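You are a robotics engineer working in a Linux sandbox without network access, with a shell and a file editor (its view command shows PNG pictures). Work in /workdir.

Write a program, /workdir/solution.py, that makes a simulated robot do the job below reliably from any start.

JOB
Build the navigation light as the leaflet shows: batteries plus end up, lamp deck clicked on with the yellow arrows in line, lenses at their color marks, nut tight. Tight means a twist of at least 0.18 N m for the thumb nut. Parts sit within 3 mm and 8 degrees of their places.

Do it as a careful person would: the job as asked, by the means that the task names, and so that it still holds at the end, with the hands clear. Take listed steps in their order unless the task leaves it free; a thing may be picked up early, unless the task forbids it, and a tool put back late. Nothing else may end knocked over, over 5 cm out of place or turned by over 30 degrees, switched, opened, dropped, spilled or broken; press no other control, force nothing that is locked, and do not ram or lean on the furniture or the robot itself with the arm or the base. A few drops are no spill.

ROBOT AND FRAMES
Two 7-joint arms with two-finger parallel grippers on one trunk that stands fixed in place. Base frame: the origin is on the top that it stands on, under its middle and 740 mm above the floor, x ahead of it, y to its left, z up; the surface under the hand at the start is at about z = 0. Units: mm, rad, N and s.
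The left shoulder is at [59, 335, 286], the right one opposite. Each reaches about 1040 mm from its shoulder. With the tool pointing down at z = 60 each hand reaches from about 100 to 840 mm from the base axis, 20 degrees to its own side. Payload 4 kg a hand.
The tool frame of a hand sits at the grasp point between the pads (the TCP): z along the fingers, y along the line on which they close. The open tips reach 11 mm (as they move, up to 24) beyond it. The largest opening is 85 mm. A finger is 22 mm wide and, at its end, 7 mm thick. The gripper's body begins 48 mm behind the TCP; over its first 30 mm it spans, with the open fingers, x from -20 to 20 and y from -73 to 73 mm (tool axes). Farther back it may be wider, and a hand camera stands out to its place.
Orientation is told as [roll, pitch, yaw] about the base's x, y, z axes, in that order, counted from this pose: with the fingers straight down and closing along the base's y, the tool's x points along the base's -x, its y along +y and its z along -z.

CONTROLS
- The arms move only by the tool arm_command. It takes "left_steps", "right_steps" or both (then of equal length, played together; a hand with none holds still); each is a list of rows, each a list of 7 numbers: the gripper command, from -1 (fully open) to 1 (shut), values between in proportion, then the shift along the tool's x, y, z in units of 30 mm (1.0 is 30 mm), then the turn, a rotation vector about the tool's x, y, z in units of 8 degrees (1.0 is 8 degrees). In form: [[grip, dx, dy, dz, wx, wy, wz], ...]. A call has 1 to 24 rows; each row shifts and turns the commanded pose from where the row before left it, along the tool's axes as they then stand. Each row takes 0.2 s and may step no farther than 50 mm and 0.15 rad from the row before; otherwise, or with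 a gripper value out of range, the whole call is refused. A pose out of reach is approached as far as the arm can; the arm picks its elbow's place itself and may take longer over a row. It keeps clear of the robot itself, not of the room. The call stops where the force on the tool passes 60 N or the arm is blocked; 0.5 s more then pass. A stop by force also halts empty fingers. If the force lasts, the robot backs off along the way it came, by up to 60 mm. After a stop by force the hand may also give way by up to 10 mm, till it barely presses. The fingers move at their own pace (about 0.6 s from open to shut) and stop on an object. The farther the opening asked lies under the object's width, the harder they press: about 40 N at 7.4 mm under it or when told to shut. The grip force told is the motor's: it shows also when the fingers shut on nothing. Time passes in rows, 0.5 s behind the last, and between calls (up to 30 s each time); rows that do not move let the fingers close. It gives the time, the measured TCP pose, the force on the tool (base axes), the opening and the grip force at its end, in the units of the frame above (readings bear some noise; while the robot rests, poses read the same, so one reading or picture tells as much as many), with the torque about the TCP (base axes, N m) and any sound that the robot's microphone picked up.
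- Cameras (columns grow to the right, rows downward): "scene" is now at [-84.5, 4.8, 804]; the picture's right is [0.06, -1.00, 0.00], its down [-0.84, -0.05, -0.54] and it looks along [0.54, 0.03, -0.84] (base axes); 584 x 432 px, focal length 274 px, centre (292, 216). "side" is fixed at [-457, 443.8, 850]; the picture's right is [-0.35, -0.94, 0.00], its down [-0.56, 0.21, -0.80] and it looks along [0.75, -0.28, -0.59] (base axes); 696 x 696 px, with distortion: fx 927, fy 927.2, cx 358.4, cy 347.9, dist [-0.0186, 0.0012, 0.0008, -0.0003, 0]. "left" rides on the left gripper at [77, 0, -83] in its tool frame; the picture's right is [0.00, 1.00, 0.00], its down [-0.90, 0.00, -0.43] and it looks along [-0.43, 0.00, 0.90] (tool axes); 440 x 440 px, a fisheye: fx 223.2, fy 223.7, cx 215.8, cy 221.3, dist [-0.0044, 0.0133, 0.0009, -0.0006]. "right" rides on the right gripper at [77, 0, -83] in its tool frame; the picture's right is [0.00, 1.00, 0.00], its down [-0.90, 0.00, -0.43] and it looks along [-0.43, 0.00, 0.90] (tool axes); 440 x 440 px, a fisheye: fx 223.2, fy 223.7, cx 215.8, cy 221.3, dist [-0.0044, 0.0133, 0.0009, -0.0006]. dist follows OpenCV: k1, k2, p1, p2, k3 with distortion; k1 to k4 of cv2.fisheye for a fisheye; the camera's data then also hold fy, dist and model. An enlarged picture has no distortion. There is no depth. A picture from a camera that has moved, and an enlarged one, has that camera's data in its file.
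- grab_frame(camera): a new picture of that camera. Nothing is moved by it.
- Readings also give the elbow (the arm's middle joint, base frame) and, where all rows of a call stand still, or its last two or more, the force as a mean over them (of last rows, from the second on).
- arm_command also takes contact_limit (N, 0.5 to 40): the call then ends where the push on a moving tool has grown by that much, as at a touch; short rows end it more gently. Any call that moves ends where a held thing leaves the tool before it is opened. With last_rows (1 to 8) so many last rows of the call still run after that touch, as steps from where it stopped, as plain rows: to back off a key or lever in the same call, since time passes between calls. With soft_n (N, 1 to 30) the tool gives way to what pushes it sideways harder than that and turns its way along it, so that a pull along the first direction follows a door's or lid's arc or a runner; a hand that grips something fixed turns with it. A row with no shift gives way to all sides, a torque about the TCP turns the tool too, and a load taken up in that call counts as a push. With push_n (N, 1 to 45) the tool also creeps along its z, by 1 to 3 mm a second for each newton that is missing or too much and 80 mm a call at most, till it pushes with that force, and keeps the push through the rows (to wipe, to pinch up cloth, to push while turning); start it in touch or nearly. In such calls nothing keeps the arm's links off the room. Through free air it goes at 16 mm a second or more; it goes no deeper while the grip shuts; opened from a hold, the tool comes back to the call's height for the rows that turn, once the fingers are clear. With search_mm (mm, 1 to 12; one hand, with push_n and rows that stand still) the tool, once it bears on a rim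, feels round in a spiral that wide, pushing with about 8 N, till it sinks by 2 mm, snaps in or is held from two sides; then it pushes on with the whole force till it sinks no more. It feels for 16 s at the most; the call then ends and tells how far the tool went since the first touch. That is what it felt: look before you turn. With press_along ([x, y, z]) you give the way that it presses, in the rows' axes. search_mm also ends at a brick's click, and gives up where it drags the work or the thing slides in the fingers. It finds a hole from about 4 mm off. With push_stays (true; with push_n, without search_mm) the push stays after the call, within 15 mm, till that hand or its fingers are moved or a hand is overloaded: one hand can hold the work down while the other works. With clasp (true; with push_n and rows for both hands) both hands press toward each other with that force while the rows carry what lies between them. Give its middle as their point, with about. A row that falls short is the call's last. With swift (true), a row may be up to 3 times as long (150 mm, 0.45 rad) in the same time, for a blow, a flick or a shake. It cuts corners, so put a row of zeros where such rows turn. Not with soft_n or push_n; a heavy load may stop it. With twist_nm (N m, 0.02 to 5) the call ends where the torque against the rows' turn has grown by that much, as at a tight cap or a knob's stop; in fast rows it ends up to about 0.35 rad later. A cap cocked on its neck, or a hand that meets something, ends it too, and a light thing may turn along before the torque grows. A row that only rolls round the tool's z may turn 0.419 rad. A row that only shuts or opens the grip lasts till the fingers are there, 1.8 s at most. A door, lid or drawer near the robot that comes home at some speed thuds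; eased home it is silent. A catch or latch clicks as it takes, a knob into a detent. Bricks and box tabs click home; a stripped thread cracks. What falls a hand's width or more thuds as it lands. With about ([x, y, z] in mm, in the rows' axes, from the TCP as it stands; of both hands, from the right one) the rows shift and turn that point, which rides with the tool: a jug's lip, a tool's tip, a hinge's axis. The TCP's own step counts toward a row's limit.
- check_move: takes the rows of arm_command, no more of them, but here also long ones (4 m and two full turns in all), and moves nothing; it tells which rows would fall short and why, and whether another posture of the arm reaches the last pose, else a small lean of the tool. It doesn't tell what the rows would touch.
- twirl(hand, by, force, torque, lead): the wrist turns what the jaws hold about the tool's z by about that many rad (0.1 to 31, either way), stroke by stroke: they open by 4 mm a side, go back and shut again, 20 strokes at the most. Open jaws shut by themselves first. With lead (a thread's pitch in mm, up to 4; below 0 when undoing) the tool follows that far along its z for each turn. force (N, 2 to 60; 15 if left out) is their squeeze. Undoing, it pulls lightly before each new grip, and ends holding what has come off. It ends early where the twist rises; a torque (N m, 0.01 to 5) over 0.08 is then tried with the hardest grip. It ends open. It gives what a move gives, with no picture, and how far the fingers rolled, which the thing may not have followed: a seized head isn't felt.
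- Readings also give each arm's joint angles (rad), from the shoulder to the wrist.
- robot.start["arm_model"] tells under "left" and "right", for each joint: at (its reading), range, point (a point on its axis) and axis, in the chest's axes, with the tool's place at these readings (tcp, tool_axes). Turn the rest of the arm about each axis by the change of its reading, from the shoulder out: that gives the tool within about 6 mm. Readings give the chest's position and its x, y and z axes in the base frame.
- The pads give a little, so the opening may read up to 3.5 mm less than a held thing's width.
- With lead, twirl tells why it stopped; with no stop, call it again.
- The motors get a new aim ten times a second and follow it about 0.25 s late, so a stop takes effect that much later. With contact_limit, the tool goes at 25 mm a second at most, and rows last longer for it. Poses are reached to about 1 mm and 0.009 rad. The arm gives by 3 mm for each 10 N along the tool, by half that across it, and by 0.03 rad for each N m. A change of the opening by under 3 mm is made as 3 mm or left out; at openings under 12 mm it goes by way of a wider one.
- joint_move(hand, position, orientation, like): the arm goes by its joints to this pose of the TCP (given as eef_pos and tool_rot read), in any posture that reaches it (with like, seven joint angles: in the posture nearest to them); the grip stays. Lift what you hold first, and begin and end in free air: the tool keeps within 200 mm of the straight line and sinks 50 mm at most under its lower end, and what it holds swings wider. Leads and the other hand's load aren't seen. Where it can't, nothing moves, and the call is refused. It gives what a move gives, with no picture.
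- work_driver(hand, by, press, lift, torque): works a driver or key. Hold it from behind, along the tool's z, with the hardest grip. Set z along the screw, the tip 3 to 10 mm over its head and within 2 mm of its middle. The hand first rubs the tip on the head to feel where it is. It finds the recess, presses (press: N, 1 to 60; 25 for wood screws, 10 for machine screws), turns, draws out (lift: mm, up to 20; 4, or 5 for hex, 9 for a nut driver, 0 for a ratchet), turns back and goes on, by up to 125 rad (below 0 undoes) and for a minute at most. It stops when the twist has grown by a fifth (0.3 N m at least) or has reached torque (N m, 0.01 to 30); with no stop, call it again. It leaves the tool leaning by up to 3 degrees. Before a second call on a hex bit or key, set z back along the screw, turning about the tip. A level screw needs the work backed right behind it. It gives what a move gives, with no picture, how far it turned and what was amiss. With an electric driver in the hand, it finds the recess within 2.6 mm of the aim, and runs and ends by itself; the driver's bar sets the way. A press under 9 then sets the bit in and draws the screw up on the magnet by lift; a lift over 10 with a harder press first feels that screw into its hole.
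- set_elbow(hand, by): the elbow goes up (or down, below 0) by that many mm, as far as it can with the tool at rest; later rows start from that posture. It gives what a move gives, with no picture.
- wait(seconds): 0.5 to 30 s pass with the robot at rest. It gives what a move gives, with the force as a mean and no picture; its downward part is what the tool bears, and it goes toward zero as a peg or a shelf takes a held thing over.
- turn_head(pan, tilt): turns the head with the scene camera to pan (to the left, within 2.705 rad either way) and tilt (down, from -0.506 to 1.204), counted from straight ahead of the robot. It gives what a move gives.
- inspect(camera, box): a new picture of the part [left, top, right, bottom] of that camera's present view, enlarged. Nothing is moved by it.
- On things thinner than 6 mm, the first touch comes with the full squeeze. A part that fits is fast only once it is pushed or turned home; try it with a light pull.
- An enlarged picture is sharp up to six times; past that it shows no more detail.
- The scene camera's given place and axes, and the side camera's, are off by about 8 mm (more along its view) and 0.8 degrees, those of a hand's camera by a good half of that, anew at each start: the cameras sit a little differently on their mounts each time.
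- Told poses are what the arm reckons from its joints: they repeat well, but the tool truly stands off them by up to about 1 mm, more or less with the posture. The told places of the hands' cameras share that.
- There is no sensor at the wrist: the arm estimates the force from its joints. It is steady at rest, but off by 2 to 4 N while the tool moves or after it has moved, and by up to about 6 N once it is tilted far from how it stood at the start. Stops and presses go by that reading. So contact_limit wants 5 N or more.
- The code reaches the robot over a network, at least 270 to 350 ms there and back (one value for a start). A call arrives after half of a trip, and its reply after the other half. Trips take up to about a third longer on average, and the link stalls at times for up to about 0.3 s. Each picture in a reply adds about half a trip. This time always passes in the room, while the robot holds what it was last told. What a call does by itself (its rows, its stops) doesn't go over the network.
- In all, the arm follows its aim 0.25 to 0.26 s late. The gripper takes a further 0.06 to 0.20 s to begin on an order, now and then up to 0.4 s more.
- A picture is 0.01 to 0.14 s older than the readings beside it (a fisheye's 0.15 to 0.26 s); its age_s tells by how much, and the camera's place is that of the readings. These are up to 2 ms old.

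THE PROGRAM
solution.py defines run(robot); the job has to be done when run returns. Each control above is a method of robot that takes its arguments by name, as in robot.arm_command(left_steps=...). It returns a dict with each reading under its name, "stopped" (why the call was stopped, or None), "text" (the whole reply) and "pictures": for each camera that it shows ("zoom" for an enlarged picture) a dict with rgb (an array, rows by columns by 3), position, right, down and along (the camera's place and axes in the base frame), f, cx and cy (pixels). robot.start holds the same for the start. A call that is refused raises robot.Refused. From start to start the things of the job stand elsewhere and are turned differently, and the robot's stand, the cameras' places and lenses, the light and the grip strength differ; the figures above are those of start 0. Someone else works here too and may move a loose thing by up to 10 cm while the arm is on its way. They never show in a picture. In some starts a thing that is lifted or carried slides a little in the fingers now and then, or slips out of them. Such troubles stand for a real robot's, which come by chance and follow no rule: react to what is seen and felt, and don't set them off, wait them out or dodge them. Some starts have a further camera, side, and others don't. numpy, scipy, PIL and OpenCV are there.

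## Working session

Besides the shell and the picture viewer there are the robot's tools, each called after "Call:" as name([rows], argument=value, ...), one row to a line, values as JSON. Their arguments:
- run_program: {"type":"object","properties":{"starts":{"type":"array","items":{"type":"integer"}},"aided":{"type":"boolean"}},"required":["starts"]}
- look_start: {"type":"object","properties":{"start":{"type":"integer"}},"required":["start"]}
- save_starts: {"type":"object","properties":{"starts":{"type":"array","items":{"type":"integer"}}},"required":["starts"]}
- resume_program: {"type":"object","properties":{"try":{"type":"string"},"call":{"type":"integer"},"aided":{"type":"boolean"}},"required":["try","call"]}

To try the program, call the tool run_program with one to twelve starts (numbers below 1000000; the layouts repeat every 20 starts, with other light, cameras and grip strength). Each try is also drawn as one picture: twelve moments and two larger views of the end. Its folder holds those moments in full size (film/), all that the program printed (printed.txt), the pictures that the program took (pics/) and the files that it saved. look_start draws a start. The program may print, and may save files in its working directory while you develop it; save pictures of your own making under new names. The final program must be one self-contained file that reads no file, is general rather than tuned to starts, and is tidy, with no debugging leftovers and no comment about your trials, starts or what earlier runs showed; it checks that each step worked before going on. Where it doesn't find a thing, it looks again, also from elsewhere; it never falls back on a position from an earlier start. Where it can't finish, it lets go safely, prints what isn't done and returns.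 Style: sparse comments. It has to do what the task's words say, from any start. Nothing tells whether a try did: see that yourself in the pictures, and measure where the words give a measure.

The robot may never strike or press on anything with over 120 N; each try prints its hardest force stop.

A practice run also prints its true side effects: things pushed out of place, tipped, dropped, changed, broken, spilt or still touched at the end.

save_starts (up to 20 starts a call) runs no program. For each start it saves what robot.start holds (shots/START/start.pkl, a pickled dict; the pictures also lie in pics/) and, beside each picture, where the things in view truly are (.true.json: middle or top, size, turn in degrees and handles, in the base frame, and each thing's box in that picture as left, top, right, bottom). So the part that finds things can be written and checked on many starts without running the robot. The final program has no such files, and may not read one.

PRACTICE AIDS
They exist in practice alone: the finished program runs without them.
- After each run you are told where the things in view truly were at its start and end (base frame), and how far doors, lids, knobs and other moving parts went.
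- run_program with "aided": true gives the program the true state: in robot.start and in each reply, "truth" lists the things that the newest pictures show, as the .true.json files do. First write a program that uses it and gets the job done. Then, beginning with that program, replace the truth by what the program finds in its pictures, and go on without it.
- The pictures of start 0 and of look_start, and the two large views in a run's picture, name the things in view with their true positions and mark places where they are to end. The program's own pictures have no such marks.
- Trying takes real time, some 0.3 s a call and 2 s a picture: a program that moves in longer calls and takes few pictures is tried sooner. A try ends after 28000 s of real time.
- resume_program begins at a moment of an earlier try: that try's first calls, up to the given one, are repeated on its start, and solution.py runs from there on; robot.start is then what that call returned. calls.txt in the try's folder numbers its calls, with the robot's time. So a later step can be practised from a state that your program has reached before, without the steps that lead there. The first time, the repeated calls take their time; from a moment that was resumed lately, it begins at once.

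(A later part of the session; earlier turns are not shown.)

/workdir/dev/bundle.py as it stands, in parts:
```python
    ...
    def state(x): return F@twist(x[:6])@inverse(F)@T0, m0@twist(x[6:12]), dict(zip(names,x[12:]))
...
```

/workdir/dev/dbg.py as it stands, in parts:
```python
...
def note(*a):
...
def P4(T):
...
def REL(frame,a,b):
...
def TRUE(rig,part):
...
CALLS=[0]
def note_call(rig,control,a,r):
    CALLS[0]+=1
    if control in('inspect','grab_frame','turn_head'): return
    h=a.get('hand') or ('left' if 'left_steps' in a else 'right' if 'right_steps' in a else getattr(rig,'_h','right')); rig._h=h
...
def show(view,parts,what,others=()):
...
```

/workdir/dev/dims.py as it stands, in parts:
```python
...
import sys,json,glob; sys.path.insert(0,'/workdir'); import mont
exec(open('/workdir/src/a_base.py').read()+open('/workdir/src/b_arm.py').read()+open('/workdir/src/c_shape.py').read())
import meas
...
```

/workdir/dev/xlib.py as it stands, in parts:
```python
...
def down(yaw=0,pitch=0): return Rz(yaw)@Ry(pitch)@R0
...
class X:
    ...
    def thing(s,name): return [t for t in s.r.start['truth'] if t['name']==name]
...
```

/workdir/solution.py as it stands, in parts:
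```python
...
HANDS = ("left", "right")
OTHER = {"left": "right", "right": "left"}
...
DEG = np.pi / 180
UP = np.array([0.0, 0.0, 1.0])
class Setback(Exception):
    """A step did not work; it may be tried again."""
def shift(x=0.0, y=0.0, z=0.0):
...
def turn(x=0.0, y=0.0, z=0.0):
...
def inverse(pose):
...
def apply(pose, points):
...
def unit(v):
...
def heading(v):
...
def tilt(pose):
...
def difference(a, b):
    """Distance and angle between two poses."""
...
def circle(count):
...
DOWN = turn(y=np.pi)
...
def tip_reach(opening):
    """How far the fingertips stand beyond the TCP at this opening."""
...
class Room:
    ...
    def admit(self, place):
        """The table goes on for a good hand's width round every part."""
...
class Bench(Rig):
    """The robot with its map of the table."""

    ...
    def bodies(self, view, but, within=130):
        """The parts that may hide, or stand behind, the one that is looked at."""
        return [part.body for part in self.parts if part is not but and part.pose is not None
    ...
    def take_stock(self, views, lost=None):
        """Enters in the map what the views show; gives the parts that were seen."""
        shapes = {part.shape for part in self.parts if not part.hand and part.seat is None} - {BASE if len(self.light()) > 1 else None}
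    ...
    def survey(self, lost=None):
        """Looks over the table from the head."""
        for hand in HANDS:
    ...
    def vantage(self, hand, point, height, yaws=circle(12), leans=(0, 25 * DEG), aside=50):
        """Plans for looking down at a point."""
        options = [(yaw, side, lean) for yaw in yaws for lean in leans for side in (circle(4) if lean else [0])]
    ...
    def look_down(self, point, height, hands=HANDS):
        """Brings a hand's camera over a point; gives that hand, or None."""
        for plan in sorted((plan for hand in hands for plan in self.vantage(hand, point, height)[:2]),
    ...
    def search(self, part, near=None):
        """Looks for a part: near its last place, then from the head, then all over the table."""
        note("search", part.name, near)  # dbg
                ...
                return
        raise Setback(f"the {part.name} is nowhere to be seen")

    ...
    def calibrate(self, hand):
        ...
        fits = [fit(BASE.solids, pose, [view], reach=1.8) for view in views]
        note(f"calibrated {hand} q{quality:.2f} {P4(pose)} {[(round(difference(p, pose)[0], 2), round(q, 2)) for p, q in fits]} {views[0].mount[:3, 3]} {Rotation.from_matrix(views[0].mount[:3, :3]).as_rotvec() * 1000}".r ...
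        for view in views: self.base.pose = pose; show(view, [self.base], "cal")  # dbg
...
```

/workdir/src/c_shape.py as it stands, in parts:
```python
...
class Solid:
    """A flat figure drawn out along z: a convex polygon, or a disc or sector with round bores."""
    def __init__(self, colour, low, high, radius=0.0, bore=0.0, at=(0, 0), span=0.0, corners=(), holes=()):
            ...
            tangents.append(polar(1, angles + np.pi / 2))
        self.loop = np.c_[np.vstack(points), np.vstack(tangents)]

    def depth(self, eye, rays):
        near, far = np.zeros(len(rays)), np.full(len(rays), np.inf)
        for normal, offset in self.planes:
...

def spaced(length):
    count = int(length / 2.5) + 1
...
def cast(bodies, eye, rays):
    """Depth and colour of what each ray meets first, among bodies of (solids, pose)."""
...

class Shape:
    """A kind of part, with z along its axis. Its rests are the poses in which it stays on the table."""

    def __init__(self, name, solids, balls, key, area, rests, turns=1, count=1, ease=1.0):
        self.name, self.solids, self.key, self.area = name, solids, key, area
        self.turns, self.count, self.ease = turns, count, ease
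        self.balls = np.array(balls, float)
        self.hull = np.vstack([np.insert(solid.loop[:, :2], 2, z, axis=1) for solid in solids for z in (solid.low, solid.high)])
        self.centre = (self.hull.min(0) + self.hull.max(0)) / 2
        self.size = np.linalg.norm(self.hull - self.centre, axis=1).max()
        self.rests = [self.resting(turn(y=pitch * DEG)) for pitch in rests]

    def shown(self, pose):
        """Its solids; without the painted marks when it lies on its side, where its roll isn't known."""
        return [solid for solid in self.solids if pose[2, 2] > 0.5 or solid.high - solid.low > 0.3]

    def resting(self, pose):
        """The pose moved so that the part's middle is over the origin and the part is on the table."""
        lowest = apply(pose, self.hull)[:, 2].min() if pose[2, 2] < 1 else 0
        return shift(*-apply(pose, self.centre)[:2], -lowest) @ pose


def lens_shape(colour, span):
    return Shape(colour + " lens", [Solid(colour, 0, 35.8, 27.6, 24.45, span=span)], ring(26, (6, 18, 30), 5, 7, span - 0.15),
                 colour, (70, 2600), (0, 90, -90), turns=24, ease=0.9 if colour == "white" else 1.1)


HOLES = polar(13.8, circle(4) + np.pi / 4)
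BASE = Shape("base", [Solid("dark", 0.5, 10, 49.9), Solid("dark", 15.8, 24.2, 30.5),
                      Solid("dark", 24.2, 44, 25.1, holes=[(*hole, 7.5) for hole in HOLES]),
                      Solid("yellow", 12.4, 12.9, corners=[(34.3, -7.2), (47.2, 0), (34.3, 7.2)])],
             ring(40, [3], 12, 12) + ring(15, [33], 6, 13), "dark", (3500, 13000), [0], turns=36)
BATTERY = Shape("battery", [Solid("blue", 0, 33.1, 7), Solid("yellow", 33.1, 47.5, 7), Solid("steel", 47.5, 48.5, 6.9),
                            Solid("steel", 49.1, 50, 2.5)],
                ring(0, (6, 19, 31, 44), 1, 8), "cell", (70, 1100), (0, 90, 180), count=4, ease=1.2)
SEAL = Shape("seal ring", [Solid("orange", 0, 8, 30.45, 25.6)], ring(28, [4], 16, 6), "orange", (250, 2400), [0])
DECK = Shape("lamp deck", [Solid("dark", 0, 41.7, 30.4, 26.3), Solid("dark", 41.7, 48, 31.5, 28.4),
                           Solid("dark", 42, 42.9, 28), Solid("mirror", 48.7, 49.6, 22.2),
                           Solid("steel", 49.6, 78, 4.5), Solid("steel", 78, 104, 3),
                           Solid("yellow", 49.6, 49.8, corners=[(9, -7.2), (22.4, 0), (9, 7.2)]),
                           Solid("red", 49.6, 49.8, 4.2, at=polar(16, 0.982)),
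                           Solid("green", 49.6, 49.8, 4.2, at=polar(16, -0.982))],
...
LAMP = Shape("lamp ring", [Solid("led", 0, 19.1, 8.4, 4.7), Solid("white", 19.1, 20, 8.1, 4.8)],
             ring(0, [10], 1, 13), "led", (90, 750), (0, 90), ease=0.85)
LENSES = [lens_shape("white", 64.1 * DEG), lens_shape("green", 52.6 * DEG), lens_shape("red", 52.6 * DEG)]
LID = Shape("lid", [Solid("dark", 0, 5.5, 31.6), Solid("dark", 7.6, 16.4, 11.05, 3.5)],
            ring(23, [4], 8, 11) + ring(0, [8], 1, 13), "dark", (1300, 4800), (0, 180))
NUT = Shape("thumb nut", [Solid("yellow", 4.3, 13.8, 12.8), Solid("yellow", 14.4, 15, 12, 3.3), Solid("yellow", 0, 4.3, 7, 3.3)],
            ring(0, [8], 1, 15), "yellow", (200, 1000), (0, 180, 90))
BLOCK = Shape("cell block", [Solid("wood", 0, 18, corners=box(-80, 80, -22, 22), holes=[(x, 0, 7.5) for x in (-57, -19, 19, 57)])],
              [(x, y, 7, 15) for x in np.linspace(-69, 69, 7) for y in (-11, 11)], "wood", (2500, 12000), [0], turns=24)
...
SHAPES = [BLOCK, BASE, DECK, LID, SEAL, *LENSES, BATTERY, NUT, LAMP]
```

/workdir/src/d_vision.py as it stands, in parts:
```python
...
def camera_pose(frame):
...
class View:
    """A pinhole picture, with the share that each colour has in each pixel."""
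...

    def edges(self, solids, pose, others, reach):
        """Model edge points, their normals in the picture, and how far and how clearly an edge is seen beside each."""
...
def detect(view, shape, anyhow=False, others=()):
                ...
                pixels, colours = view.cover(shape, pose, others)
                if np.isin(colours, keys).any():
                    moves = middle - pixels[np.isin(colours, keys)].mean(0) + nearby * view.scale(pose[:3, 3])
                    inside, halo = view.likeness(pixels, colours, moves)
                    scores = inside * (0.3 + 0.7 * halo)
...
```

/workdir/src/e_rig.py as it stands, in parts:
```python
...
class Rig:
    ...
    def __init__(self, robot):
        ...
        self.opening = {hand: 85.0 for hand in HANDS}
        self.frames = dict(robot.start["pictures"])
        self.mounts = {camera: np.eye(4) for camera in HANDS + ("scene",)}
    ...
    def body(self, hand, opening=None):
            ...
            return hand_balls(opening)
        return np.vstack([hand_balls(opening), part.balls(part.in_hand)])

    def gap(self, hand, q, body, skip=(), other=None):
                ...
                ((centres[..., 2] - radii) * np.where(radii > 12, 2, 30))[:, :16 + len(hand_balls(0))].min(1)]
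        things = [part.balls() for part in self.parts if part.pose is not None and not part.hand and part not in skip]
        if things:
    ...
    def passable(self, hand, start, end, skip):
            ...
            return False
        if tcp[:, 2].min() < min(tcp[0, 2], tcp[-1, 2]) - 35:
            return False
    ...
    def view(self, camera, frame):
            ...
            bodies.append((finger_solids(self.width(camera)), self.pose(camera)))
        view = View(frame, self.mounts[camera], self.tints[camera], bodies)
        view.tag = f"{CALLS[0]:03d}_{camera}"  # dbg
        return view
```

View /workdir/m.png

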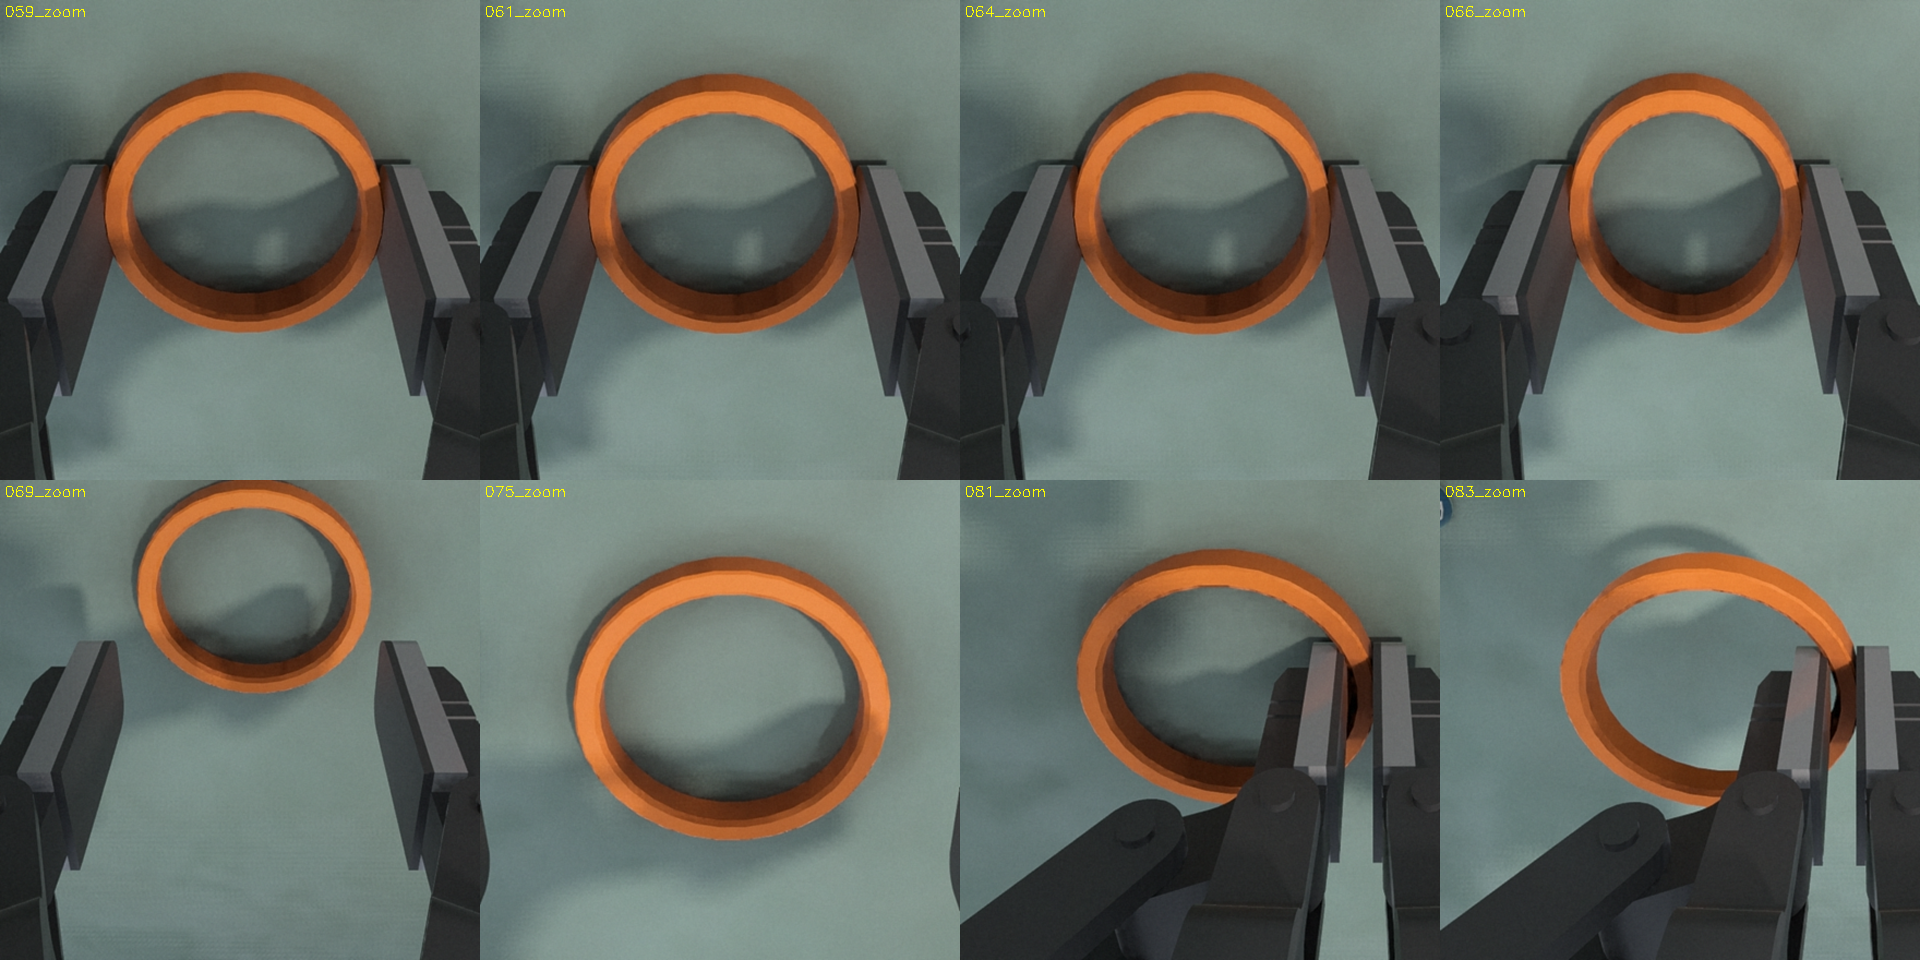

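```bash
cd /workdir; cp -r src src_old1; python3 - <<'E'
p='src/c_shape.py'; s=open(p).read()
s=s.replace('''        self.loop = np.c_[np.vstack(points), np.vstack(tangents)]
''','''        self.loop = np.c_[np.vstack(points), np.vstack(tangents)]
        self.hull = np.vstack([np.insert(self.loop[:, :2], 2, z, axis=1) for z in (low, high)])
        self.mark = high - low < 0.3
''')
s=s.replace('''def spaced(length):''','''class Placed:
    """A solid at a pose within a larger shape."""

    def __init__(self, solid, pose):
        self.solid, self.pose, self.back = solid, pose, inverse(pose)
        self.colour, self.mark, self.hull = solid.colour, solid.mark, apply(pose, solid.hull)

    def depth(self, eye, rays):
        return self.solid.depth(apply(self.back, eye), rays @ self.pose[:3, :3])

    def edges(self, eye):
        rows = self.solid.edges(apply(self.back, eye))
        return np.c_[apply(self.pose, rows[:, :3]), rows[:, 3:] @ self.back[:3, :3]]


def spaced(length):''')
old=s[s.index("class Shape:"):s.index("def lens_shape")]
s=s.replace(old,'''class Shape:
    """A kind of part, with z along its axis. Its rests are the poses in which it stays on the table."""

    def __init__(self, name, solids, balls, key, area, pitches, turns=1, count=1, ease=1.0):
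        self.name, self.solids, self.key, self.area = name, solids, key, area
        self.turns, self.count, self.ease = turns, count, ease
        self.balls = np.array(balls, float)
        self.hull = np.vstack([solid.hull for solid in solids])
        self.centre = (self.hull.min(0) + self.hull.max(0)) / 2
        self.size = np.linalg.norm(self.hull - self.centre, axis=1).max()
        self.rests = [self.resting(turn(y=pitch * DEG)) for pitch in pitches]

    def shown(self, pose):
        """Its solids; without the painted marks when it lies on its side, where its roll isn't known."""
        return [solid for solid in self.solids if pose[2, 2] > 0.5 or not solid.mark]

    def resting(self, pose):
        """The pose moved so that the part's middle is over the origin and the part is on the table."""
        lowest = apply(pose, self.hull)[:, 2].min() if pose[2, 2] < 1 else 0
        return shift(*-apply(pose, self.centre)[:2], -lowest) @ pose

    def placed_balls(self, pose):
        return np.c_[apply(pose, self.balls[:, :3]), self.balls[:, 3]]

    def joined(self, pieces):
        """This shape with further shapes on it, given with their poses."""
        solids = self.solids + [Placed(solid, pose) for shape, pose in pieces for solid in shape.solids]
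        balls = np.vstack([self.balls] + [shape.placed_balls(pose) for shape, pose in pieces])
        return Shape(self.name, solids, balls, self.key, self.area, [0], self.turns)


''')
s=s.replace('Solid("yellow", 12.4, 12.9,','Solid("yellow", 12.7, 12.9,')
open(p,'w').write(s)

p='src/d_vision.py'; s=open(p).read()
s=s.replace('''    def edges(self, solids, pose, others, reach):''','''    def marks(self, shape, pose, others=()):
        """How much of the painted marks is seen in their places, less how much is missed there."""
        eye, total = self.pose[:3, 3], 0.0
        for mark in (solid for solid in shape.shown(pose) if solid.mark):
            points = apply(pose, (mark.hull[::2] + mark.hull.mean(0)) / 2)
            pixels = self.project(points)
            depth = cast([(shape.solids, pose)] + self.bodies + list(others), eye, unit(points - eye))[0]
            seen = self.shows(pixels) & (depth > np.linalg.norm(points - eye, axis=1) - 1)
            total += (seen * (2 * self.colour(mark.colour, pixels) - 1)).mean()
        return total

    def edges(self, solids, pose, others, reach):''')
s=s.replace('''                if np.isin(colours, keys).any():
                    moves = middle - pixels[np.isin(colours, keys)].mean(0) + nearby * view.scale(pose[:3, 3])
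''','''                weights = np.isin(colours, keys).astype(np.uint8)
                if weights.any():
                    if shape.key == "dark":
                        weights = cv2.distanceTransform(np.pad(weights, 1), cv2.DIST_L2, 5)[1:-1, 1:-1] ** 4
                    moves = middle - np.tensordot(weights / weights.sum(), pixels) + nearby * view.scale(pose[:3, 3])
''')
open(p,'w').write(s)

p='src/e_rig.py'; s=open(p).read()
s=s.replace("part.balls(part.in_hand)","part.shape.placed_balls(part.in_hand)")
s=s.replace("things = [part.balls() for part","things = [part.balls for part")
s=s.replace("min(tcp[0, 2], tcp[-1, 2]) - 35","min(tcp[0, 2], tcp[-1, 2], 200) - 12 or tcp[:, 2].min() < min(tcp[0, 2], tcp[-1, 2]) - 35")
s=s.replace('''        if tcp[:, 2].min() < min(tcp[0, 2], tcp[-1, 2], 200) - 12 or tcp[:, 2].min() < min(tcp[0, 2], tcp[-1, 2]) - 35:
''','''        lower_end = tcp[[0, -1], 2].min()
        if tcp[:, 2].min() < lower_end - (12 if lower_end < 220 else 35):
''')
s=s.replace('''        view = View(frame, self.mounts[camera], self.tints[camera], bodies)
''','''        view = View(frame, self.mounts[camera], self.tints[camera], bodies)
        view.camera = camera
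''')
open(p,'w').write(s)
E
cat > src/f_bench.py <<'E'


# ---------------------------------------------------------------- keeping track of the parts

MOUNT_SPREAD = np.array([5, 5, 5, 0.012, 0.012, 0.012])


class Part:
    """A loose thing. In a hand, in_hand is its pose in the tool frame and width the opening that it keeps."""

    def __init__(self, shape):
        self.shape, self.name = shape, shape.name
        self.pose = self.hand = self.in_hand = self.width = None
        self.sharpness = 0.0

    @property
    def middle(self):
        return apply(self.pose, self.shape.centre)

    @property
    def body(self):
        return self.shape.shown(self.pose), self.pose

    @property
    def balls(self):
        return self.shape.placed_balls(self.pose)

    @property
    def top(self):
        return apply(self.pose, self.shape.hull)[:, 2].max()


class Bench(Rig):
    """The robot with its map of the table."""

    def __init__(self, robot):
        super().__init__(robot)
        self.parts = [Part(shape) for shape in SHAPES for _ in range(shape.count)]
        self.base = next(part for part in self.parts if part.shape is BASE)

    def others(self, but=None):
        return [part for part in self.parts if part is not but and part.pose is not None]

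    def bodies(self, but):
        """The parts that may hide, or stand behind, the one that is looked at."""
        return [part.body for part in self.others(but) if part.hand
                or (part.sharpness > 0.5 and np.linalg.norm(part.middle - but.middle) < 110 + part.shape.size)]

    def take_stock(self, views, lost=None):
        """Enters in the map what the views show; gives the parts that were seen."""
        held = [part for part in self.parts if part.hand]
        shapes = dict.fromkeys(part.shape for part in self.parts if not part.hand)
        found = [(score, shape, pose, view) for view in views for shape in shapes
                 for score, pose in detect(view, shape, lost is not None and shape is lost.shape)]
        seen = []
        for score, shape, pose, view in sorted(found, key=lambda item: -item[0]):
            eye, middle = view.pose[:3, 3], apply(pose, shape.centre)
            free = [part for part in self.parts if part.shape is shape and part not in seen + held]
            outside = np.any(middle[:2] < self.room.low) or np.any(middle[:2] > self.room.high)
            if not free or score < (0.6 if outside else 0.47):
                continue
            known = seen + held + [self.base] * (self.base.pose is not None and self.base not in free)
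            rays = unit(apply(pose, shape.hull[::5]) * 0.7 + middle * 0.3 - eye)
            if np.isfinite(cast([part.body for part in known], eye, rays)[0]).mean() > 0.55 or any(
                    np.linalg.norm((part.middle - middle)[:2]) < 0.4 * min(part.shape.size + shape.size, 100)
                    for part in known if not part.hand):
                continue

            def doubt(part):
                if part.pose is None:
                    return 45
                distance = np.linalg.norm(part.middle - middle)
                return distance if distance < 45 or (distance < 130 and view.shows(view.project(part.middle))) else 200 + distance

            part = min(free, key=doubt)
            sharpness = view.scale(middle) * (0.2 if view.camera == "scene" else 1)
            if doubt(part) < 200 or score > 0.62:
                if doubt(part) > 25 or part is lost or sharpness > 0.8 * part.sharpness:
                    note(f"   seen {shape.name} {score:.2f} s{sharpness:.2f} {P4(pose)} was {P4(part.pose)}") if doubt(part) > 6 else 0  # dbg
                    part.pose, part.sharpness = pose, sharpness
                seen.append(part)
                self.room.admit(middle)
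        show(views[len(views) // 4], seen, "stock")  # dbg
        return seen

    def survey(self, lost=None):
        """Looks over the table from the head."""
        for hand in HANDS:
            if not self.held(hand):
                self.park(hand)
        self.call("turn_head", pan=0.0, tilt=1.1)
        self.frames["scene"] = self.call("grab_frame", camera="scene")["pictures"]["scene"]
        if "scene" not in self.tints:
            self.picture("scene", (330, 0, 0), 250)
        if self.room.leaflet is None:
            self.room.leaflet = find_leaflet(self.view("scene", self.frames["scene"]))
            note("leaflet", P4(self.room.leaflet))  # dbg
        return self.take_stock([self.picture("scene", (x, y, 0), 235) for x in (170, 540) for y in (-330, 0, 330)], lost)

    def correct_survey(self, offset):
        """Shifts what only the head has seen by the error of its camera."""
        move, told = shift(*offset[:2]), camera_pose(self.frames["scene"])
        self.mounts["scene"] = inverse(told) @ move @ told @ self.mounts["scene"]
        for part in self.others():
            if part.sharpness < 0.3:
                part.pose = move @ part.pose
        if self.room.leaflet is not None:
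            self.room.leaflet = move @ self.room.leaflet

    def vantage(self, hand, point, height, yaws=circle(12), leans=(0, 25 * DEG), aside=50):
        """Plans for looking down at a point."""
        options = [(yaw, side, lean) for yaw in yaws for lean in leans for side in (circle(4) if lean else [0])]
        tracks = [[shift(*point) @ turn(z=yaw + side) @ turn(y=lean) @ turn(z=-side) @ DOWN @ shift(-aside, 0, -height)]
                  for yaw, side, lean in options]
        return self.plans(hand, tracks, np.array([8 * lean ** 2 for _, _, lean in options]))

    def idle(self, hand):
        return 0.8 * (np.abs(self.joints(OTHER[hand]) - PARK)[:6].max() > 0.15)

    def look_down(self, point, height, hands=HANDS):
        """Brings a hand's camera over a point; gives that hand, or None."""
        for plan in sorted((plan for hand in hands for plan in self.vantage(hand, point, height)[:2]),
                           key=lambda plan: plan.cost + self.idle(plan.hand)):
            try:
                self.start(plan)
            except Setback:
                continue
            return plan.hand
        return None

    def search(self, part, near=None):
        """Looks for a part: near its last place, then from the head, then all over the table."""
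        note("search", part.name, near)  # dbg
        part.pose = None
        hands = [hand for hand in HANDS if self.held(hand)] or HANDS
        places = [(x, y) for x in (250, 480, 680, 90) for y in (400, -400, 140, -140)]
        for place in [near] * (near is not None) + [None] + places:
            if place is None:
                self.survey(part)
            else:
                hand = self.look_down(np.r_[place[:2], 0], 230, hands)
                if hand:
                    self.take_stock([self.picture(hand, np.r_[place[:2], 0], 240)], part)
            if part.pose is not None:
                return
        raise Setback(f"the {part.name} is nowhere to be seen")

    def measure(self, part, hand, margin=14):
        """Refines the place of a part that rests on the table from a close picture; gives that picture, or None."""
        shape, others = part.shape, self.bodies(part)
        view = self.picture(hand, part.middle, min(shape.size, 60) + margin)

        def refined(pose):
            pose, quality = fit(shape.shown(pose), pose, [view], reach=2.7, others=others, frame=shift(*apply(pose, shape.centre)))
            return rate(view, shape, pose, quality, others), pose

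        score, pose = refined(part.pose)
        if score < 0.72:
            score, pose = max([(score, pose)] + [found for found in detect(view, shape, True, others)
                                                 if np.linalg.norm(apply(found[1], shape.centre) - part.middle) < 30],
                              key=lambda found: found[0])
        if any(solid.mark for solid in shape.shown(pose)):
            spun = max((pose @ turn(z=spin) for spin in circle(60)), key=lambda spun: view.marks(shape, spun, others))
            if view.marks(shape, spun, others) > max(view.marks(shape, pose, others), 0) + 0.4:
                score, pose = refined(spun)
            score *= view.marks(shape, pose, others) > -0.3
        note(f"   measure {part.name} {score:.2f} {P4(pose)} was {P4(part.pose)} {TRUE(self, part)}")  # dbg
        if score > 0.5:
            part.pose, part.sharpness = pose, 1.5
        show(view, [part], "measure", others)  # dbg
        return view if score > 0.5 else None

    def calibrate(self, hand):
        """Finds how the camera sits on its hand, from several views of the bare base; tells whether they agree."""
        base, views = self.base, []
        for yaw, height, aside in ((0, 190, 50), (80, 70, 10), (170, 60, 70), (260, 110, 20), (310, 150, 130)):
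            yaws = (yaw + np.array([0, -25, 25, -50, 50])) * DEG
            plans = self.vantage(hand, base.middle, height, yaws, (0, 20 * DEG, 40 * DEG), aside)
            if not plans:
                continue
            self.start(plans[0])
            if views:
                views.append(self.picture(hand, base.middle, 68))
                continue
            if base not in self.take_stock([self.picture(hand, base.middle, 200)]):
                self.search(base, base.middle)
                return False
            views.append(self.measure(base, hand))
            if views[0] is None:
                return False
        if len(views) < 3:
            return False
        pose, quality = fit(BASE.solids, base.pose, views, reach=12, mount_spread=MOUNT_SPREAD)
        fits = [fit(BASE.solids, pose, [view], reach=1.8) for view in views]
        note(f"calibrated {hand} q{quality:.2f} {P4(pose)} {[(round(difference(p, pose)[0], 2), round(q, 2)) for p, q in fits]} {views[0].mount[:3, 3]} {Rotation.from_matrix(views[0].mount[:3, :3]).as_rotvec() * 1000}".replace("np.float64", ""))  # dbg
        if any(difference(alone, pose)[0] > 1.2 or share < 0.6 * quality for alone, share in fits) or quality < 0.35:
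            for view in views: base.pose = pose; show(view, [base], "cal")  # dbg
            return False
        self.mounts[hand], base.pose = views[0].mount, pose
        return True
E
cat > src/g_hands.py <<'E'


# ---------------------------------------------------------------- picking up and putting down

STANDOFF = 85
TIGHT = np.array([0.4, 0.3, 0.6, 0.006, 0.02, 0.015])
LOOSE = np.array([5, 0.4, 5, 0.01, 0.2, 0.1])


class Grasp:
    """The tool's pose on a part: fingertips at a level, closing along y of place, leaning about their lower corner."""

    def __init__(self, level, width, lean=0, flip=False, cost=0.0, edge=7.0, place=np.eye(4)):
        self.width, self.opening, self.cost = width, min(width + 18, 84), cost + abs(lean) / 25
        corner = place @ shift(edge, 0, level + 3.5) @ turn(y=lean * DEG) @ shift(-7)
        self.pose = corner @ DOWN @ shift(z=3.5 - tip_reach(width)) @ turn(z=np.pi * flip)


def leaning(level, width, leans, **more):
    return [Grasp(level, width, lean, flip, **more) for lean in leans for flip in (False, True)]


def wall(radius, side, bearing=0):
    return turn(z=bearing * DEG) @ shift(radius) @ turn(z=side * np.pi / 2)


def building_grasps(shape):
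    """The grasps in which a part is built in. A battery is held near the pads' edge, to clear its neighbours."""
    if shape is DECK:
        return [Grasp(50.8, 9, cost=0.4 * (1 + np.cos(spin)), place=turn(z=spin)) for spin in circle(18)]
    if shape in LENSES:
        return [Grasp(24, 5.5, cost=abs(bearing) / 25, place=wall(24.85, side, bearing))
                for bearing in (0, -20, 20) for side in (-1, 1)]
    if shape is SEAL:
        return [Grasp(2.5, 7, place=wall(26.9, side)) for side in (-1, 1)]
    if shape is BATTERY:
        return leaning(35, 14, [0], place=shift(6))
    return [Grasp(*{LAMP: (7, 17.5), LID: (8.3, 22), NUT: (5.5, 25.5)}[shape])]


def shifting_grasps(shape):
    """The grasps in which a part is moved or turned over on the table."""
    if shape in LENSES:
        return building_grasps(shape) + [grasp for side in (-1, 1) for grasp in leaning(20, 5.5, (18, 35), place=wall(24.85, side))]
    if shape is SEAL:
        return [grasp for side in (-1, 1) for grasp in leaning(1.2, 7, (0, 6), place=wall(26.9, side))]
    if shape is BASE:
        return [grasp for spin in circle(12) for grasp in leaning(26, 50, (0, 15, 30), place=turn(z=spin))]
    return {BATTERY: leaning(30, 14, (0, 18, 33, 45)) + leaning(12, 14, (135,), edge=-7),
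            DECK: leaning(51, 9, (0, 20)) + leaning(10, 61, (30, 42, 54, 66, 90), edge=-2),
            LAMP: leaning(2, 17.5, (0, 20, 35, 45)),
            LID: leaning(8.3, 22, (0, 15, 30), edge=5),
            NUT: leaning(2, 25.5, (0, 20, 35, 45))}[shape]


def spins(pose, free=True):
    """A pose, and if it is free to spin about its axis, the others that are as good."""
    if not free:
        return [pose]
    return [pose @ turn(z=heading(pose[2, :2]) * (abs(pose[2, 2]) < 0.9) + spin) for spin in circle(18)]


def spun_like(pose, like):
    relative = pose[:3, :3].T @ like[:3, :3]
    return pose @ turn(z=np.arctan2(relative[1, 0] - relative[0, 1], relative[0, 0] + relative[1, 1]))


def is_round(shape, building):
    return shape in (BATTERY, SEAL, LAMP, LID, NUT) or (shape is DECK and not building)


class Move:
    """A way to take a part with one hand and bring it to a goal, on the light (building) or on the table."""

    def __init__(self, grasp, tool, pick, goal, cost, building):
        self.hand, self.grasp, self.tool, self.pick = pick.hand, grasp, tool, pick
        self.goal, self.cost, self.building = goal, cost, building


class Hands(Bench):
    """Takes parts from the table and sets them down."""

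    def rise(self, part, pose):
        """How far a part is lifted from a pose to pass over the others."""
        hull = apply(pose, part.shape.hull)
        tops = [other.top for other in self.others(part) if np.linalg.norm((other.middle - hull.mean(0))[:2]) < 170]
        return max(max(tops + [50]) + 22 - hull[:, 2].min(), 25)

    def reachable(self, hand, tools, track, costs, opening, skip):
        usable = [i for i, tool in enumerate(tools) if tool[2, 2] < -0.25 and abs(tool[2, 1]) < 0.56]
        if not usable:
            return []
        costs = np.broadcast_to(costs, len(tools))[usable] + [3 * tools[i][2, 1] ** 2 for i in usable]
        plans = self.plans(hand, [track(tools[i]) for i in usable], costs, opening, skip)
        for plan in plans:
            plan.index = usable[plan.index]
        return plans

    def picks(self, part, building):
        """The best way to each grasp, as {(hand, grasp): (tool pose, plan)}."""
        grasps = building_grasps(part.shape) if building else shifting_grasps(part.shape)
        poses, rise, best = spins(part.pose, is_round(part.shape, building)), self.rise(part, part.pose), {}
        for hand in HANDS:
            for opening in sorted({grasp.opening for grasp in grasps}):
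                options = [(grasp, pose @ grasp.pose) for grasp in grasps if grasp.opening == opening for pose in poses]
                for plan in self.reachable(hand, [tool for _, tool in options],
                                           lambda tool: [tool @ shift(z=-STANDOFF), tool @ shift(z=-30), tool, shift(z=rise) @ tool],
                                           [grasp.cost + self.idle(hand) for grasp, _ in options], opening, [part]):
                    best.setdefault((hand, options[plan.index][0]), (options[plan.index][1], plan))
        return best

    def landings(self, hand, part, width, options, building, costs=0.0):
        """Plans for options of (goal of the part, tool's pose on the part)."""
        rise = self.rise(part, options[0][0])

        def track(tool):
            if building:
                return [shift(z=rise) @ tool @ shift(-part.shape.size), shift(z=rise) @ tool, tool]
            return [shift(z=rise) @ tool, tool, tool @ shift(z=-60)]

        return self.reachable(hand, [goal @ on_part for goal, on_part in options], track, costs, width + 8,
                              [part] + [self.base] * building)

    def free_to_spin(self, part, building):
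        return is_round(part.shape, building) and not (building and part.shape is BATTERY)

    def best_move(self, part, picks, goals, building):
        moves = []
        for hand, width in dict.fromkeys((hand, grasp.width) for hand, grasp in picks):
            options = [(pose, grasp, goal) for picker, grasp in picks if (picker, grasp.width) == (hand, width)
                       for goal in goals for pose in spins(goal, self.free_to_spin(part, building))]
            costs = [picks[hand, grasp][1].cost for _, grasp, _ in options]
            if min(costs) < min([move.cost for move in moves], default=np.inf):
                for plan in self.landings(hand, part, width, [(pose, grasp.pose) for pose, grasp, _ in options], building, costs)[:1]:
                    _, grasp, goal = options[plan.index]
                    moves.append(Move(grasp, *picks[hand, grasp], goal, plan.cost, building))
        return min(moves, key=lambda move: move.cost, default=None)

    def free_spots(self, part):
        """Places with room round them that both arms reach well, the best first."""
        spots = np.array([(x, y, 0) for x in range(220, 560, 15) for y in range(-300, 301, 15)], float)
        balls = np.vstack([other.balls for other in self.others(part)])
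        room = (np.linalg.norm(spots[:, None, :2] - balls[:, :2], axis=2) - balls[:, 3]).min(1) - part.shape.size
        room = np.minimum(room, self.room.gap(spots[:, None] + (0, 0, 60), np.zeros(1)) - 90)
        merit = np.minimum(room, 60) - 0.15 * np.linalg.norm(spots - (340, 0, 0), axis=1)
        kept = []
        for i in np.argsort(-merit):
            if room[i] > 10 and all(np.linalg.norm(spots[i] - spot) > 60 for spot in kept):
                kept.append(spots[i])
        return kept[:8]

    def table_goals(self, part, spot, rest):
        if part is self.base:
            return [shift(*spot) @ turn(z=heading(part.pose[:, 0]) + yaw) for yaw in (0, -0.3, 0.3)]
        return [shift(*spot) @ turn(z=yaw) @ rest for yaw in (circle(12) if part.shape in LENSES or tilt(rest) > 0.5 else [0])]

    def shifting_move(self, part):
        """A move that leaves the part upright, or nearer to it, on a free spot."""
        picks, spots = self.picks(part, False), self.free_spots(part)
        for rest in sorted(part.shape.rests, key=tilt):
            if tilt(rest) > tilt(part.pose) + 0.3:
                break
            moves = []
            for k, spot in enumerate(spots):
                move = self.best_move(part, picks, self.table_goals(part, spot, rest), False)
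                if move:
                    move.cost += 0.4 * k
                    moves.append(move)
                    if len(moves) == 3:
                        break
            if moves:
                return min(moves, key=lambda move: move.cost)
        return None

    def pick(self, part, choose):
        """Looks at a part and takes it, by the move that choose gives."""
        looked = None
        for _ in range(7):
            if part.pose is None:
                self.search(part)
            move = choose()
            if move is None:
                raise Setback(f"no hand reaches the {part.name}")
            hand, standoff = move.hand, move.tool @ shift(z=-STANDOFF)
            note(f"pick {part.name} {hand} {move.building} cost {move.cost:.2f} tool {P4(move.tool @ DOWN)} goal {P4(move.goal)}")  # dbg
            distance, angle = difference(standoff, self.pose(hand))
            if distance < 45 and angle < 0.5 and np.abs(move.pick.postures[0] - self.joints(hand)).max() < 0.6:
                self.opening[hand] = move.grasp.opening
                self.glide(hand, standoff)
            else:
                self.start(move.pick)
                self.grip(hand, move.grasp.opening)
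            planned = part.pose
            if looked != hand:
                before = {other: other.middle for other in self.others()}
                seen = self.take_stock([self.picture(hand, part.middle, 170)], part if tilt(part.pose) > 0.3 else None)
                if part not in seen and not self.measure(part, hand, 25):
                    self.search(part, part.middle)
                    continue
                looked = hand
                if any(np.linalg.norm(other.middle - before.get(other, 0)) > 12 for other in self.others()
                       if other is part or np.linalg.norm(other.middle - part.middle) < 130):
                    continue
            if not self.measure(part, hand):
                looked = None
                continue
            if is_round(part.shape, move.building):
                part.pose = spun_like(part.pose, move.tool @ inverse(move.grasp.pose))
            tool = part.pose @ move.grasp.pose
            distance, angle = difference(tool, move.tool)
            if distance < 14 and angle < 0.3:
                self.take(part, hand, tool, move.grasp)
                return move
        raise Setback(f"the {part.name} does not keep its place")

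    def approach(self, hand, goal, way, **options):
        """Moves to a pose over the last stretch way, making up for what the arm lags across it."""
        if not self.glide(hand, shift(*-way) @ goal, step=18):
            return False
        lag = (self.pose(hand) - goal)[:3, 3]
        lag -= unit(way) * (lag @ unit(way))
        return self.glide(hand, shift(*-np.clip(lag, -1, 1)) @ goal, step=5, **options)

    def take(self, part, hand, tool, grasp):
        if not self.approach(hand, tool, 32 * tool[:3, 2], contact_limit=9) and difference(tool, self.pose(hand))[0] > 2:
            self.glide(hand, self.pose(hand) @ shift(z=-STANDOFF))
            raise Setback(f"the fingers met something over the {part.name}")
        width = self.grip(hand, 0.0)
        if abs(width - grasp.width + 0.7) > 3:
            self.grip(hand, grasp.opening)
            self.glide(hand, self.aim[hand] @ shift(z=-STANDOFF))
            raise Setback(f"the fingers missed the {part.name}")
        off_centre = (inverse(self.pose(hand)) @ tool)[1, 3]
        part.hand, part.width = hand, width
        part.in_hand = shift(y=-off_centre) @ inverse(self.pose(hand)) @ part.pose
        self.glide(hand, shift(z=self.rise(part, part.pose)) @ self.aim[hand], step=20)
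        self.feel(part)

    def feel(self, part):
        """Makes sure that a part is still between the fingers."""
        hand = part.hand
        part.pose = self.pose(hand) @ part.in_hand
        if self.width(hand) < min(part.width - 2.5, 2.5):
            part.hand, part.pose = None, shift(*part.middle[:2]) @ part.shape.rests[0]
            part.sharpness = 0.0
            raise Setback(f"the {part.name} slipped out of the hand")

    def check_grip(self, part):
        """Measures how a part sits in the fingers; gives the share of its edges that were found."""
        self.feel(part)
        hand, shape = part.hand, part.shape
        view, tool, others = self.picture(hand, part.middle, shape.size + 14), self.pose(hand), self.bodies(part)
        frame = tool @ shift(z=tip_reach(self.width(hand)) - 6)
        pose, quality = fit(shape.shown(part.pose), part.pose, [view], TIGHT, 1.2, others, frame)
        loose, loose_quality = fit(shape.shown(part.pose), part.pose, [view], LOOSE, 5.5, others, frame)
        note(f"   grip {part.name} q{quality:.2f} {REL(frame, part.pose, pose)} loose q{loose_quality:.2f} {REL(frame, part.pose, loose)} {TRUE(self, part)}")  # dbg
        if loose_quality > quality + 0.1:
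            pose, quality = loose, loose_quality
        if quality > 0.3:
            part.pose, part.in_hand = pose, inverse(tool) @ pose
        show(view, [part], "grip", others)  # dbg
        return quality

    def carry(self, part, goal, building):
        """Brings a held part over its goal."""
        hand = part.hand
        options = [(pose, inverse(part.in_hand)) for pose in spins(goal, self.free_to_spin(part, building))]
        part.hand = None
        plans = self.landings(hand, part, part.width, options, building)
        part.hand = hand
        if not plans:
            raise Setback(f"the {part.name} cannot be brought to its place")
        self.start(plans[0])
        self.feel(part)

    def release(self, part, back=60.0):
        hand = part.hand
        self.grip(hand, min(part.width + (8 if part.width < 20 else 14), 85))
        part.hand, part.pose = None, self.pose(hand) @ part.in_hand
        self.glide(hand, self.aim[hand] @ shift(z=-back), step=15)

    def set_down(self, part, goal):
        hand = part.hand
        self.carry(part, goal, False)
        self.check_grip(part)
        if is_round(part.shape, False):
            goal = spun_like(goal, part.pose)
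        tool = goal @ inverse(part.in_hand)
        self.glide(hand, shift(z=12) @ tool, step=18)
        self.glide(hand, shift(z=-1) @ tool, step=3, contact_limit=6)
        self.feel(part)
        self.release(part)
        part.pose = goal
E
cat > src/h_job.py <<'E'


# ---------------------------------------------------------------- the job

ORDER = [BATTERY] * 4 + [SEAL, DECK, LAMP, *LENSES, LID, NUT]
BEARINGS = dict(zip(LENSES, (np.pi, -0.982, 0.982)))
# Heights of a part's bottom in its seat and where it first meets the light, over the base's or else the deck's bottom.
ON_BASE = {BATTERY: (10, 44), SEAL: (24.2, 44), DECK: (31, 44)}
ON_DECK = {LAMP: (49.6, 104), **dict.fromkeys(LENSES, (42, 49.6)), LID: (72, 104), NUT: (88, 104)}


class Job(Hands):
    def __init__(self, robot):
        super().__init__(robot)
        self.built = []

    def seats(self, shape):
        """Where a part may go, in the frame of the light's base."""
        if shape is BATTERY:
            taken = [seat[:2, 3] for _, seat in self.built]
            return [shift(*hole, ON_BASE[shape][0]) @ turn(z=heading(hole)) for hole in HOLES
                    if all(np.linalg.norm(hole - other) > 7 for other in taken)]
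        if shape in ON_BASE:
            return [shift(z=ON_BASE[shape][0])]
        return [dict(self.built)[DECK] @ shift(z=ON_DECK[shape][0]) @ turn(z=BEARINGS.get(shape, 0))]

    def prepare(self):
        """Finds the parts and sets the hands' cameras right."""
        for hand in HANDS:
            self.glide(hand, shift(z=430 - self.pose(hand)[2, 3]) @ self.pose(hand), step=45)
        self.survey()
        if self.base.pose is None:
            self.search(self.base)
        surveyed = self.base.middle
        for hand in HANDS:
            if not any(self.calibrate(hand) for _ in range(3)):
                raise Setback(f"the {hand} hand's camera could not be set right")
            if hand == HANDS[0] and np.linalg.norm(self.base.middle - surveyed) < 40:
                self.correct_survey(self.base.middle - surveyed)
        for part in self.parts:
            if part.pose is None and part.shape is not BLOCK:
                self.search(part)

    def choose(self, part):
        """The move that builds a part in, or else one that brings it nearer to that."""
        move = None
        if tilt(part.pose) < 0.3:
            goals = [self.base.pose @ seat for seat in self.seats(part.shape)]
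            move = self.best_move(part, self.picks(part, True), goals, True)
        return move or self.shifting_move(part)

    def sight(self, hand):
        """Measures where the light stands; tells whether that is about where it was thought to be."""
        base, before = self.base, self.base.pose
        view = self.measure(base, hand)
        if view is None and base not in self.take_stock([self.picture(hand, base.middle, 200)], base):
            self.search(base, base.middle)
            return None
        distance, angle = difference(before, base.pose)
        return view if distance < 12 and angle < 0.2 else None

    def height(self, part, goal):
        """How far a held part is above its goal."""
        return ((self.pose(part.hand) @ part.in_hand) - goal)[2, 3]

    def push(self, hand, force, **options):
        return self.rows(hand, np.zeros((4, 6)), push_n=force, **options)

    def line_up(self, part, seat):
        """Brings a held part over its seat; gives its goal."""
        for _ in range(4):
            self.carry(part, self.base.pose @ seat, True)
            if self.sight(part.hand):
                break
        else:
            raise Setback("the base does not keep its place")
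        if self.check_grip(part) < 0.3:
            raise Setback(f"the {part.name} has shifted in the fingers")
        goal = self.base.pose @ seat
        if self.free_to_spin(part, True):
            goal = spun_like(goal, part.pose)
        self.glide(part.hand, shift(z=self.height(part, goal)) @ goal @ inverse(part.in_hand), step=20)
        return goal

    def insert(self, part, seat):
        hand, shape = part.hand, part.shape
        goal = self.line_up(part, seat)
        tool = goal @ inverse(part.in_hand)
        bottom, entry = {**ON_BASE, **ON_DECK}[shape]
        if shape is SEAL:
            self.approach(hand, shift(z=self.base.top - 0.5 - bottom) @ tool, -8 * UP, contact_limit=6)
            self.release(part)
            return
        self.approach(hand, shift(z=-1) @ tool, -(entry - bottom + 5) * UP, contact_limit=7)
        note(f"   {part.name} height {self.height(part, goal):.1f} off {((self.pose(hand) @ part.in_hand) - goal)[:2, 3]}")  # dbg
        if self.height(part, goal) > entry - bottom - 4 and shape is not NUT:
            self.push(hand, 10, search_mm=3)
            note(f"   {part.name} height {self.height(part, goal):.1f} off {((self.pose(hand) @ part.in_hand) - goal)[:2, 3]}")  # dbg
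        for force in (10, 25, 45) if shape is DECK else (10,):
            self.push(hand, force)
            note(f"   {part.name} height {self.height(part, goal):.1f} off {((self.pose(hand) @ part.in_hand) - goal)[:2, 3]}")  # dbg
        self.release(part, 60 + entry - bottom - 30 * (shape in ON_BASE))

    def confirm(self, part, seat, hand):
        view = self.sight(hand)
        shape, goal = part.shape, spun_like(self.base.pose @ seat, part.pose) if is_round(part.shape, True) else self.base.pose @ seat
        view = self.picture(hand, apply(goal, shape.centre), shape.size + 14)
        pose, quality = fit(shape.solids, goal, [view], np.array([2, 2, 3, 0.03, 0.03, 0.1]), 4, [self.base.body])
        part.pose = pose
        note(f"   confirm {part.name} q{quality:.2f} {P4(inverse(self.base.pose) @ pose)} {TRUE(self, part)}")  # dbg
        show(view, [part], "confirm", [self.base.body])  # dbg

    def build_in(self, shape):
        for _ in range(6):
            part = min((part for part in self.parts if part.shape is shape),
                       key=lambda part: np.inf if part.pose is None else np.linalg.norm(part.middle - self.base.middle))
            move = self.pick(part, lambda: self.choose(part))
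            if not move.building:
                self.set_down(part, move.goal)
                continue
            seat = min(self.seats(shape), key=lambda seat: difference(self.base.pose @ seat, move.goal)[0])
            self.insert(part, seat)
            if shape is BATTERY and not self.built:
                ON_BASE[BATTERY] = part.pose[2, 3] + 0.5, 44
                seat = self.seats(shape)[0] @ shift() if 0 else shift(z=ON_BASE[BATTERY][0] - seat[2, 3]) @ seat
            self.confirm(part, seat, move.hand)
            self.parts.remove(part)
            self.built.append((shape, seat))
            self.base.shape = BASE.joined(self.built)
            return


def run(robot):
    warnings.simplefilter("ignore")
    job = Job(robot)
    job.prepare() if not RESUME else restore(job)  # dbg
    for shape in ORDER[len(job.built):STOP]:
        save(job)  # dbg
        job.build_in(shape)
    save(job)  # dbg
E
cat >> dev/dbg.py <<'E'
import pickle as _pickle, base64 as _b64
def save(job):
    d=dict(parts=[(p.name,p.pose,p.sharpness) for p in job.parts],built=[(s.name,seat) for s,seat in job.built],mounts=job.mounts,tints=job.tints,
           room=(job.room.low,job.room.high,job.room.leaflet),opening=job.opening,aim=job.aim,calls=CALLS[0],model=MODEL0[0],
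           frames={k:{kk:(vv.shape if kk=='rgb' else vv) for kk,vv in f.items()} for k,f in job.frames.items()})
    _pickle.dump(d,open(f'state_{CALLS[0]:03d}.pkl','wb')); note('STATE',CALLS[0],len(job.built))
MODEL0=[None]
_init=Rig.__init__
def _patched(self,robot):
    if RESUME:
        d=_pickle.loads(_b64.b64decode(RESUME)); robot.start['arm_model']=d['model']; robot.start.setdefault('pictures',{})
    MODEL0[0]=robot.start['arm_model']; _init(self,robot)
Rig.__init__=_patched
def restore(job):
    d=_pickle.loads(_b64.b64decode(RESUME)); by={s.name:s for s in SHAPES}
    job.parts=[]
    for n,pose,sh in d['parts']:
        p=Part(by[n]); p.pose,p.sharpness=pose,sh; job.parts.append(p)
        if n=='base': job.base=p
    job.built=[(by[n],seat) for n,seat in d['built']]
    if job.built: job.base.shape=BASE.joined(job.built)
    job.mounts,job.tints,job.opening,job.aim=d['mounts'],d['tints'],d['opening'],d['aim']; CALLS[0]=d['calls']
    job.room.low,job.room.high,job.room.leaflet=d['room']
    job.frames={k:{kk:(np.zeros(vv,'u1') if kk=='rgb' else vv) for kk,vv in f.items()} for k,f in d['frames'].items()}
E
cat > mk.py <<'E'
#!/usr/bin/env python3
# mk.py [stop N] [resume state.pkl] [extra file] | final
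import sys,glob,base64,py_compile,re
a=sys.argv[1:]; src=''.join(open(f).read() for f in sorted(glob.glob('/workdir/src/[a-h]_*.py')))
if a==['final']:
    src=''.join(l for l in src.splitlines(True) if not l.rstrip().endswith('# dbg'))
else:
    o=dict(zip(a[::2],a[1::2]))
    src+=open('/workdir/dev/dbg.py').read()+f"\nSTOP={o.get('stop')}\nRESUME={base64.b64encode(open(o['resume'],'rb').read()) if 'resume' in o else None!r}\n"
    if 'extra' in o: src+=open(o['extra']).read()
open('/workdir/solution.py','w').write(src); py_compile.compile('/workdir/solution.py',doraise=True)
E
chmod +x mk.py; ./mk.py stop 5
```

```text
(no output)
```

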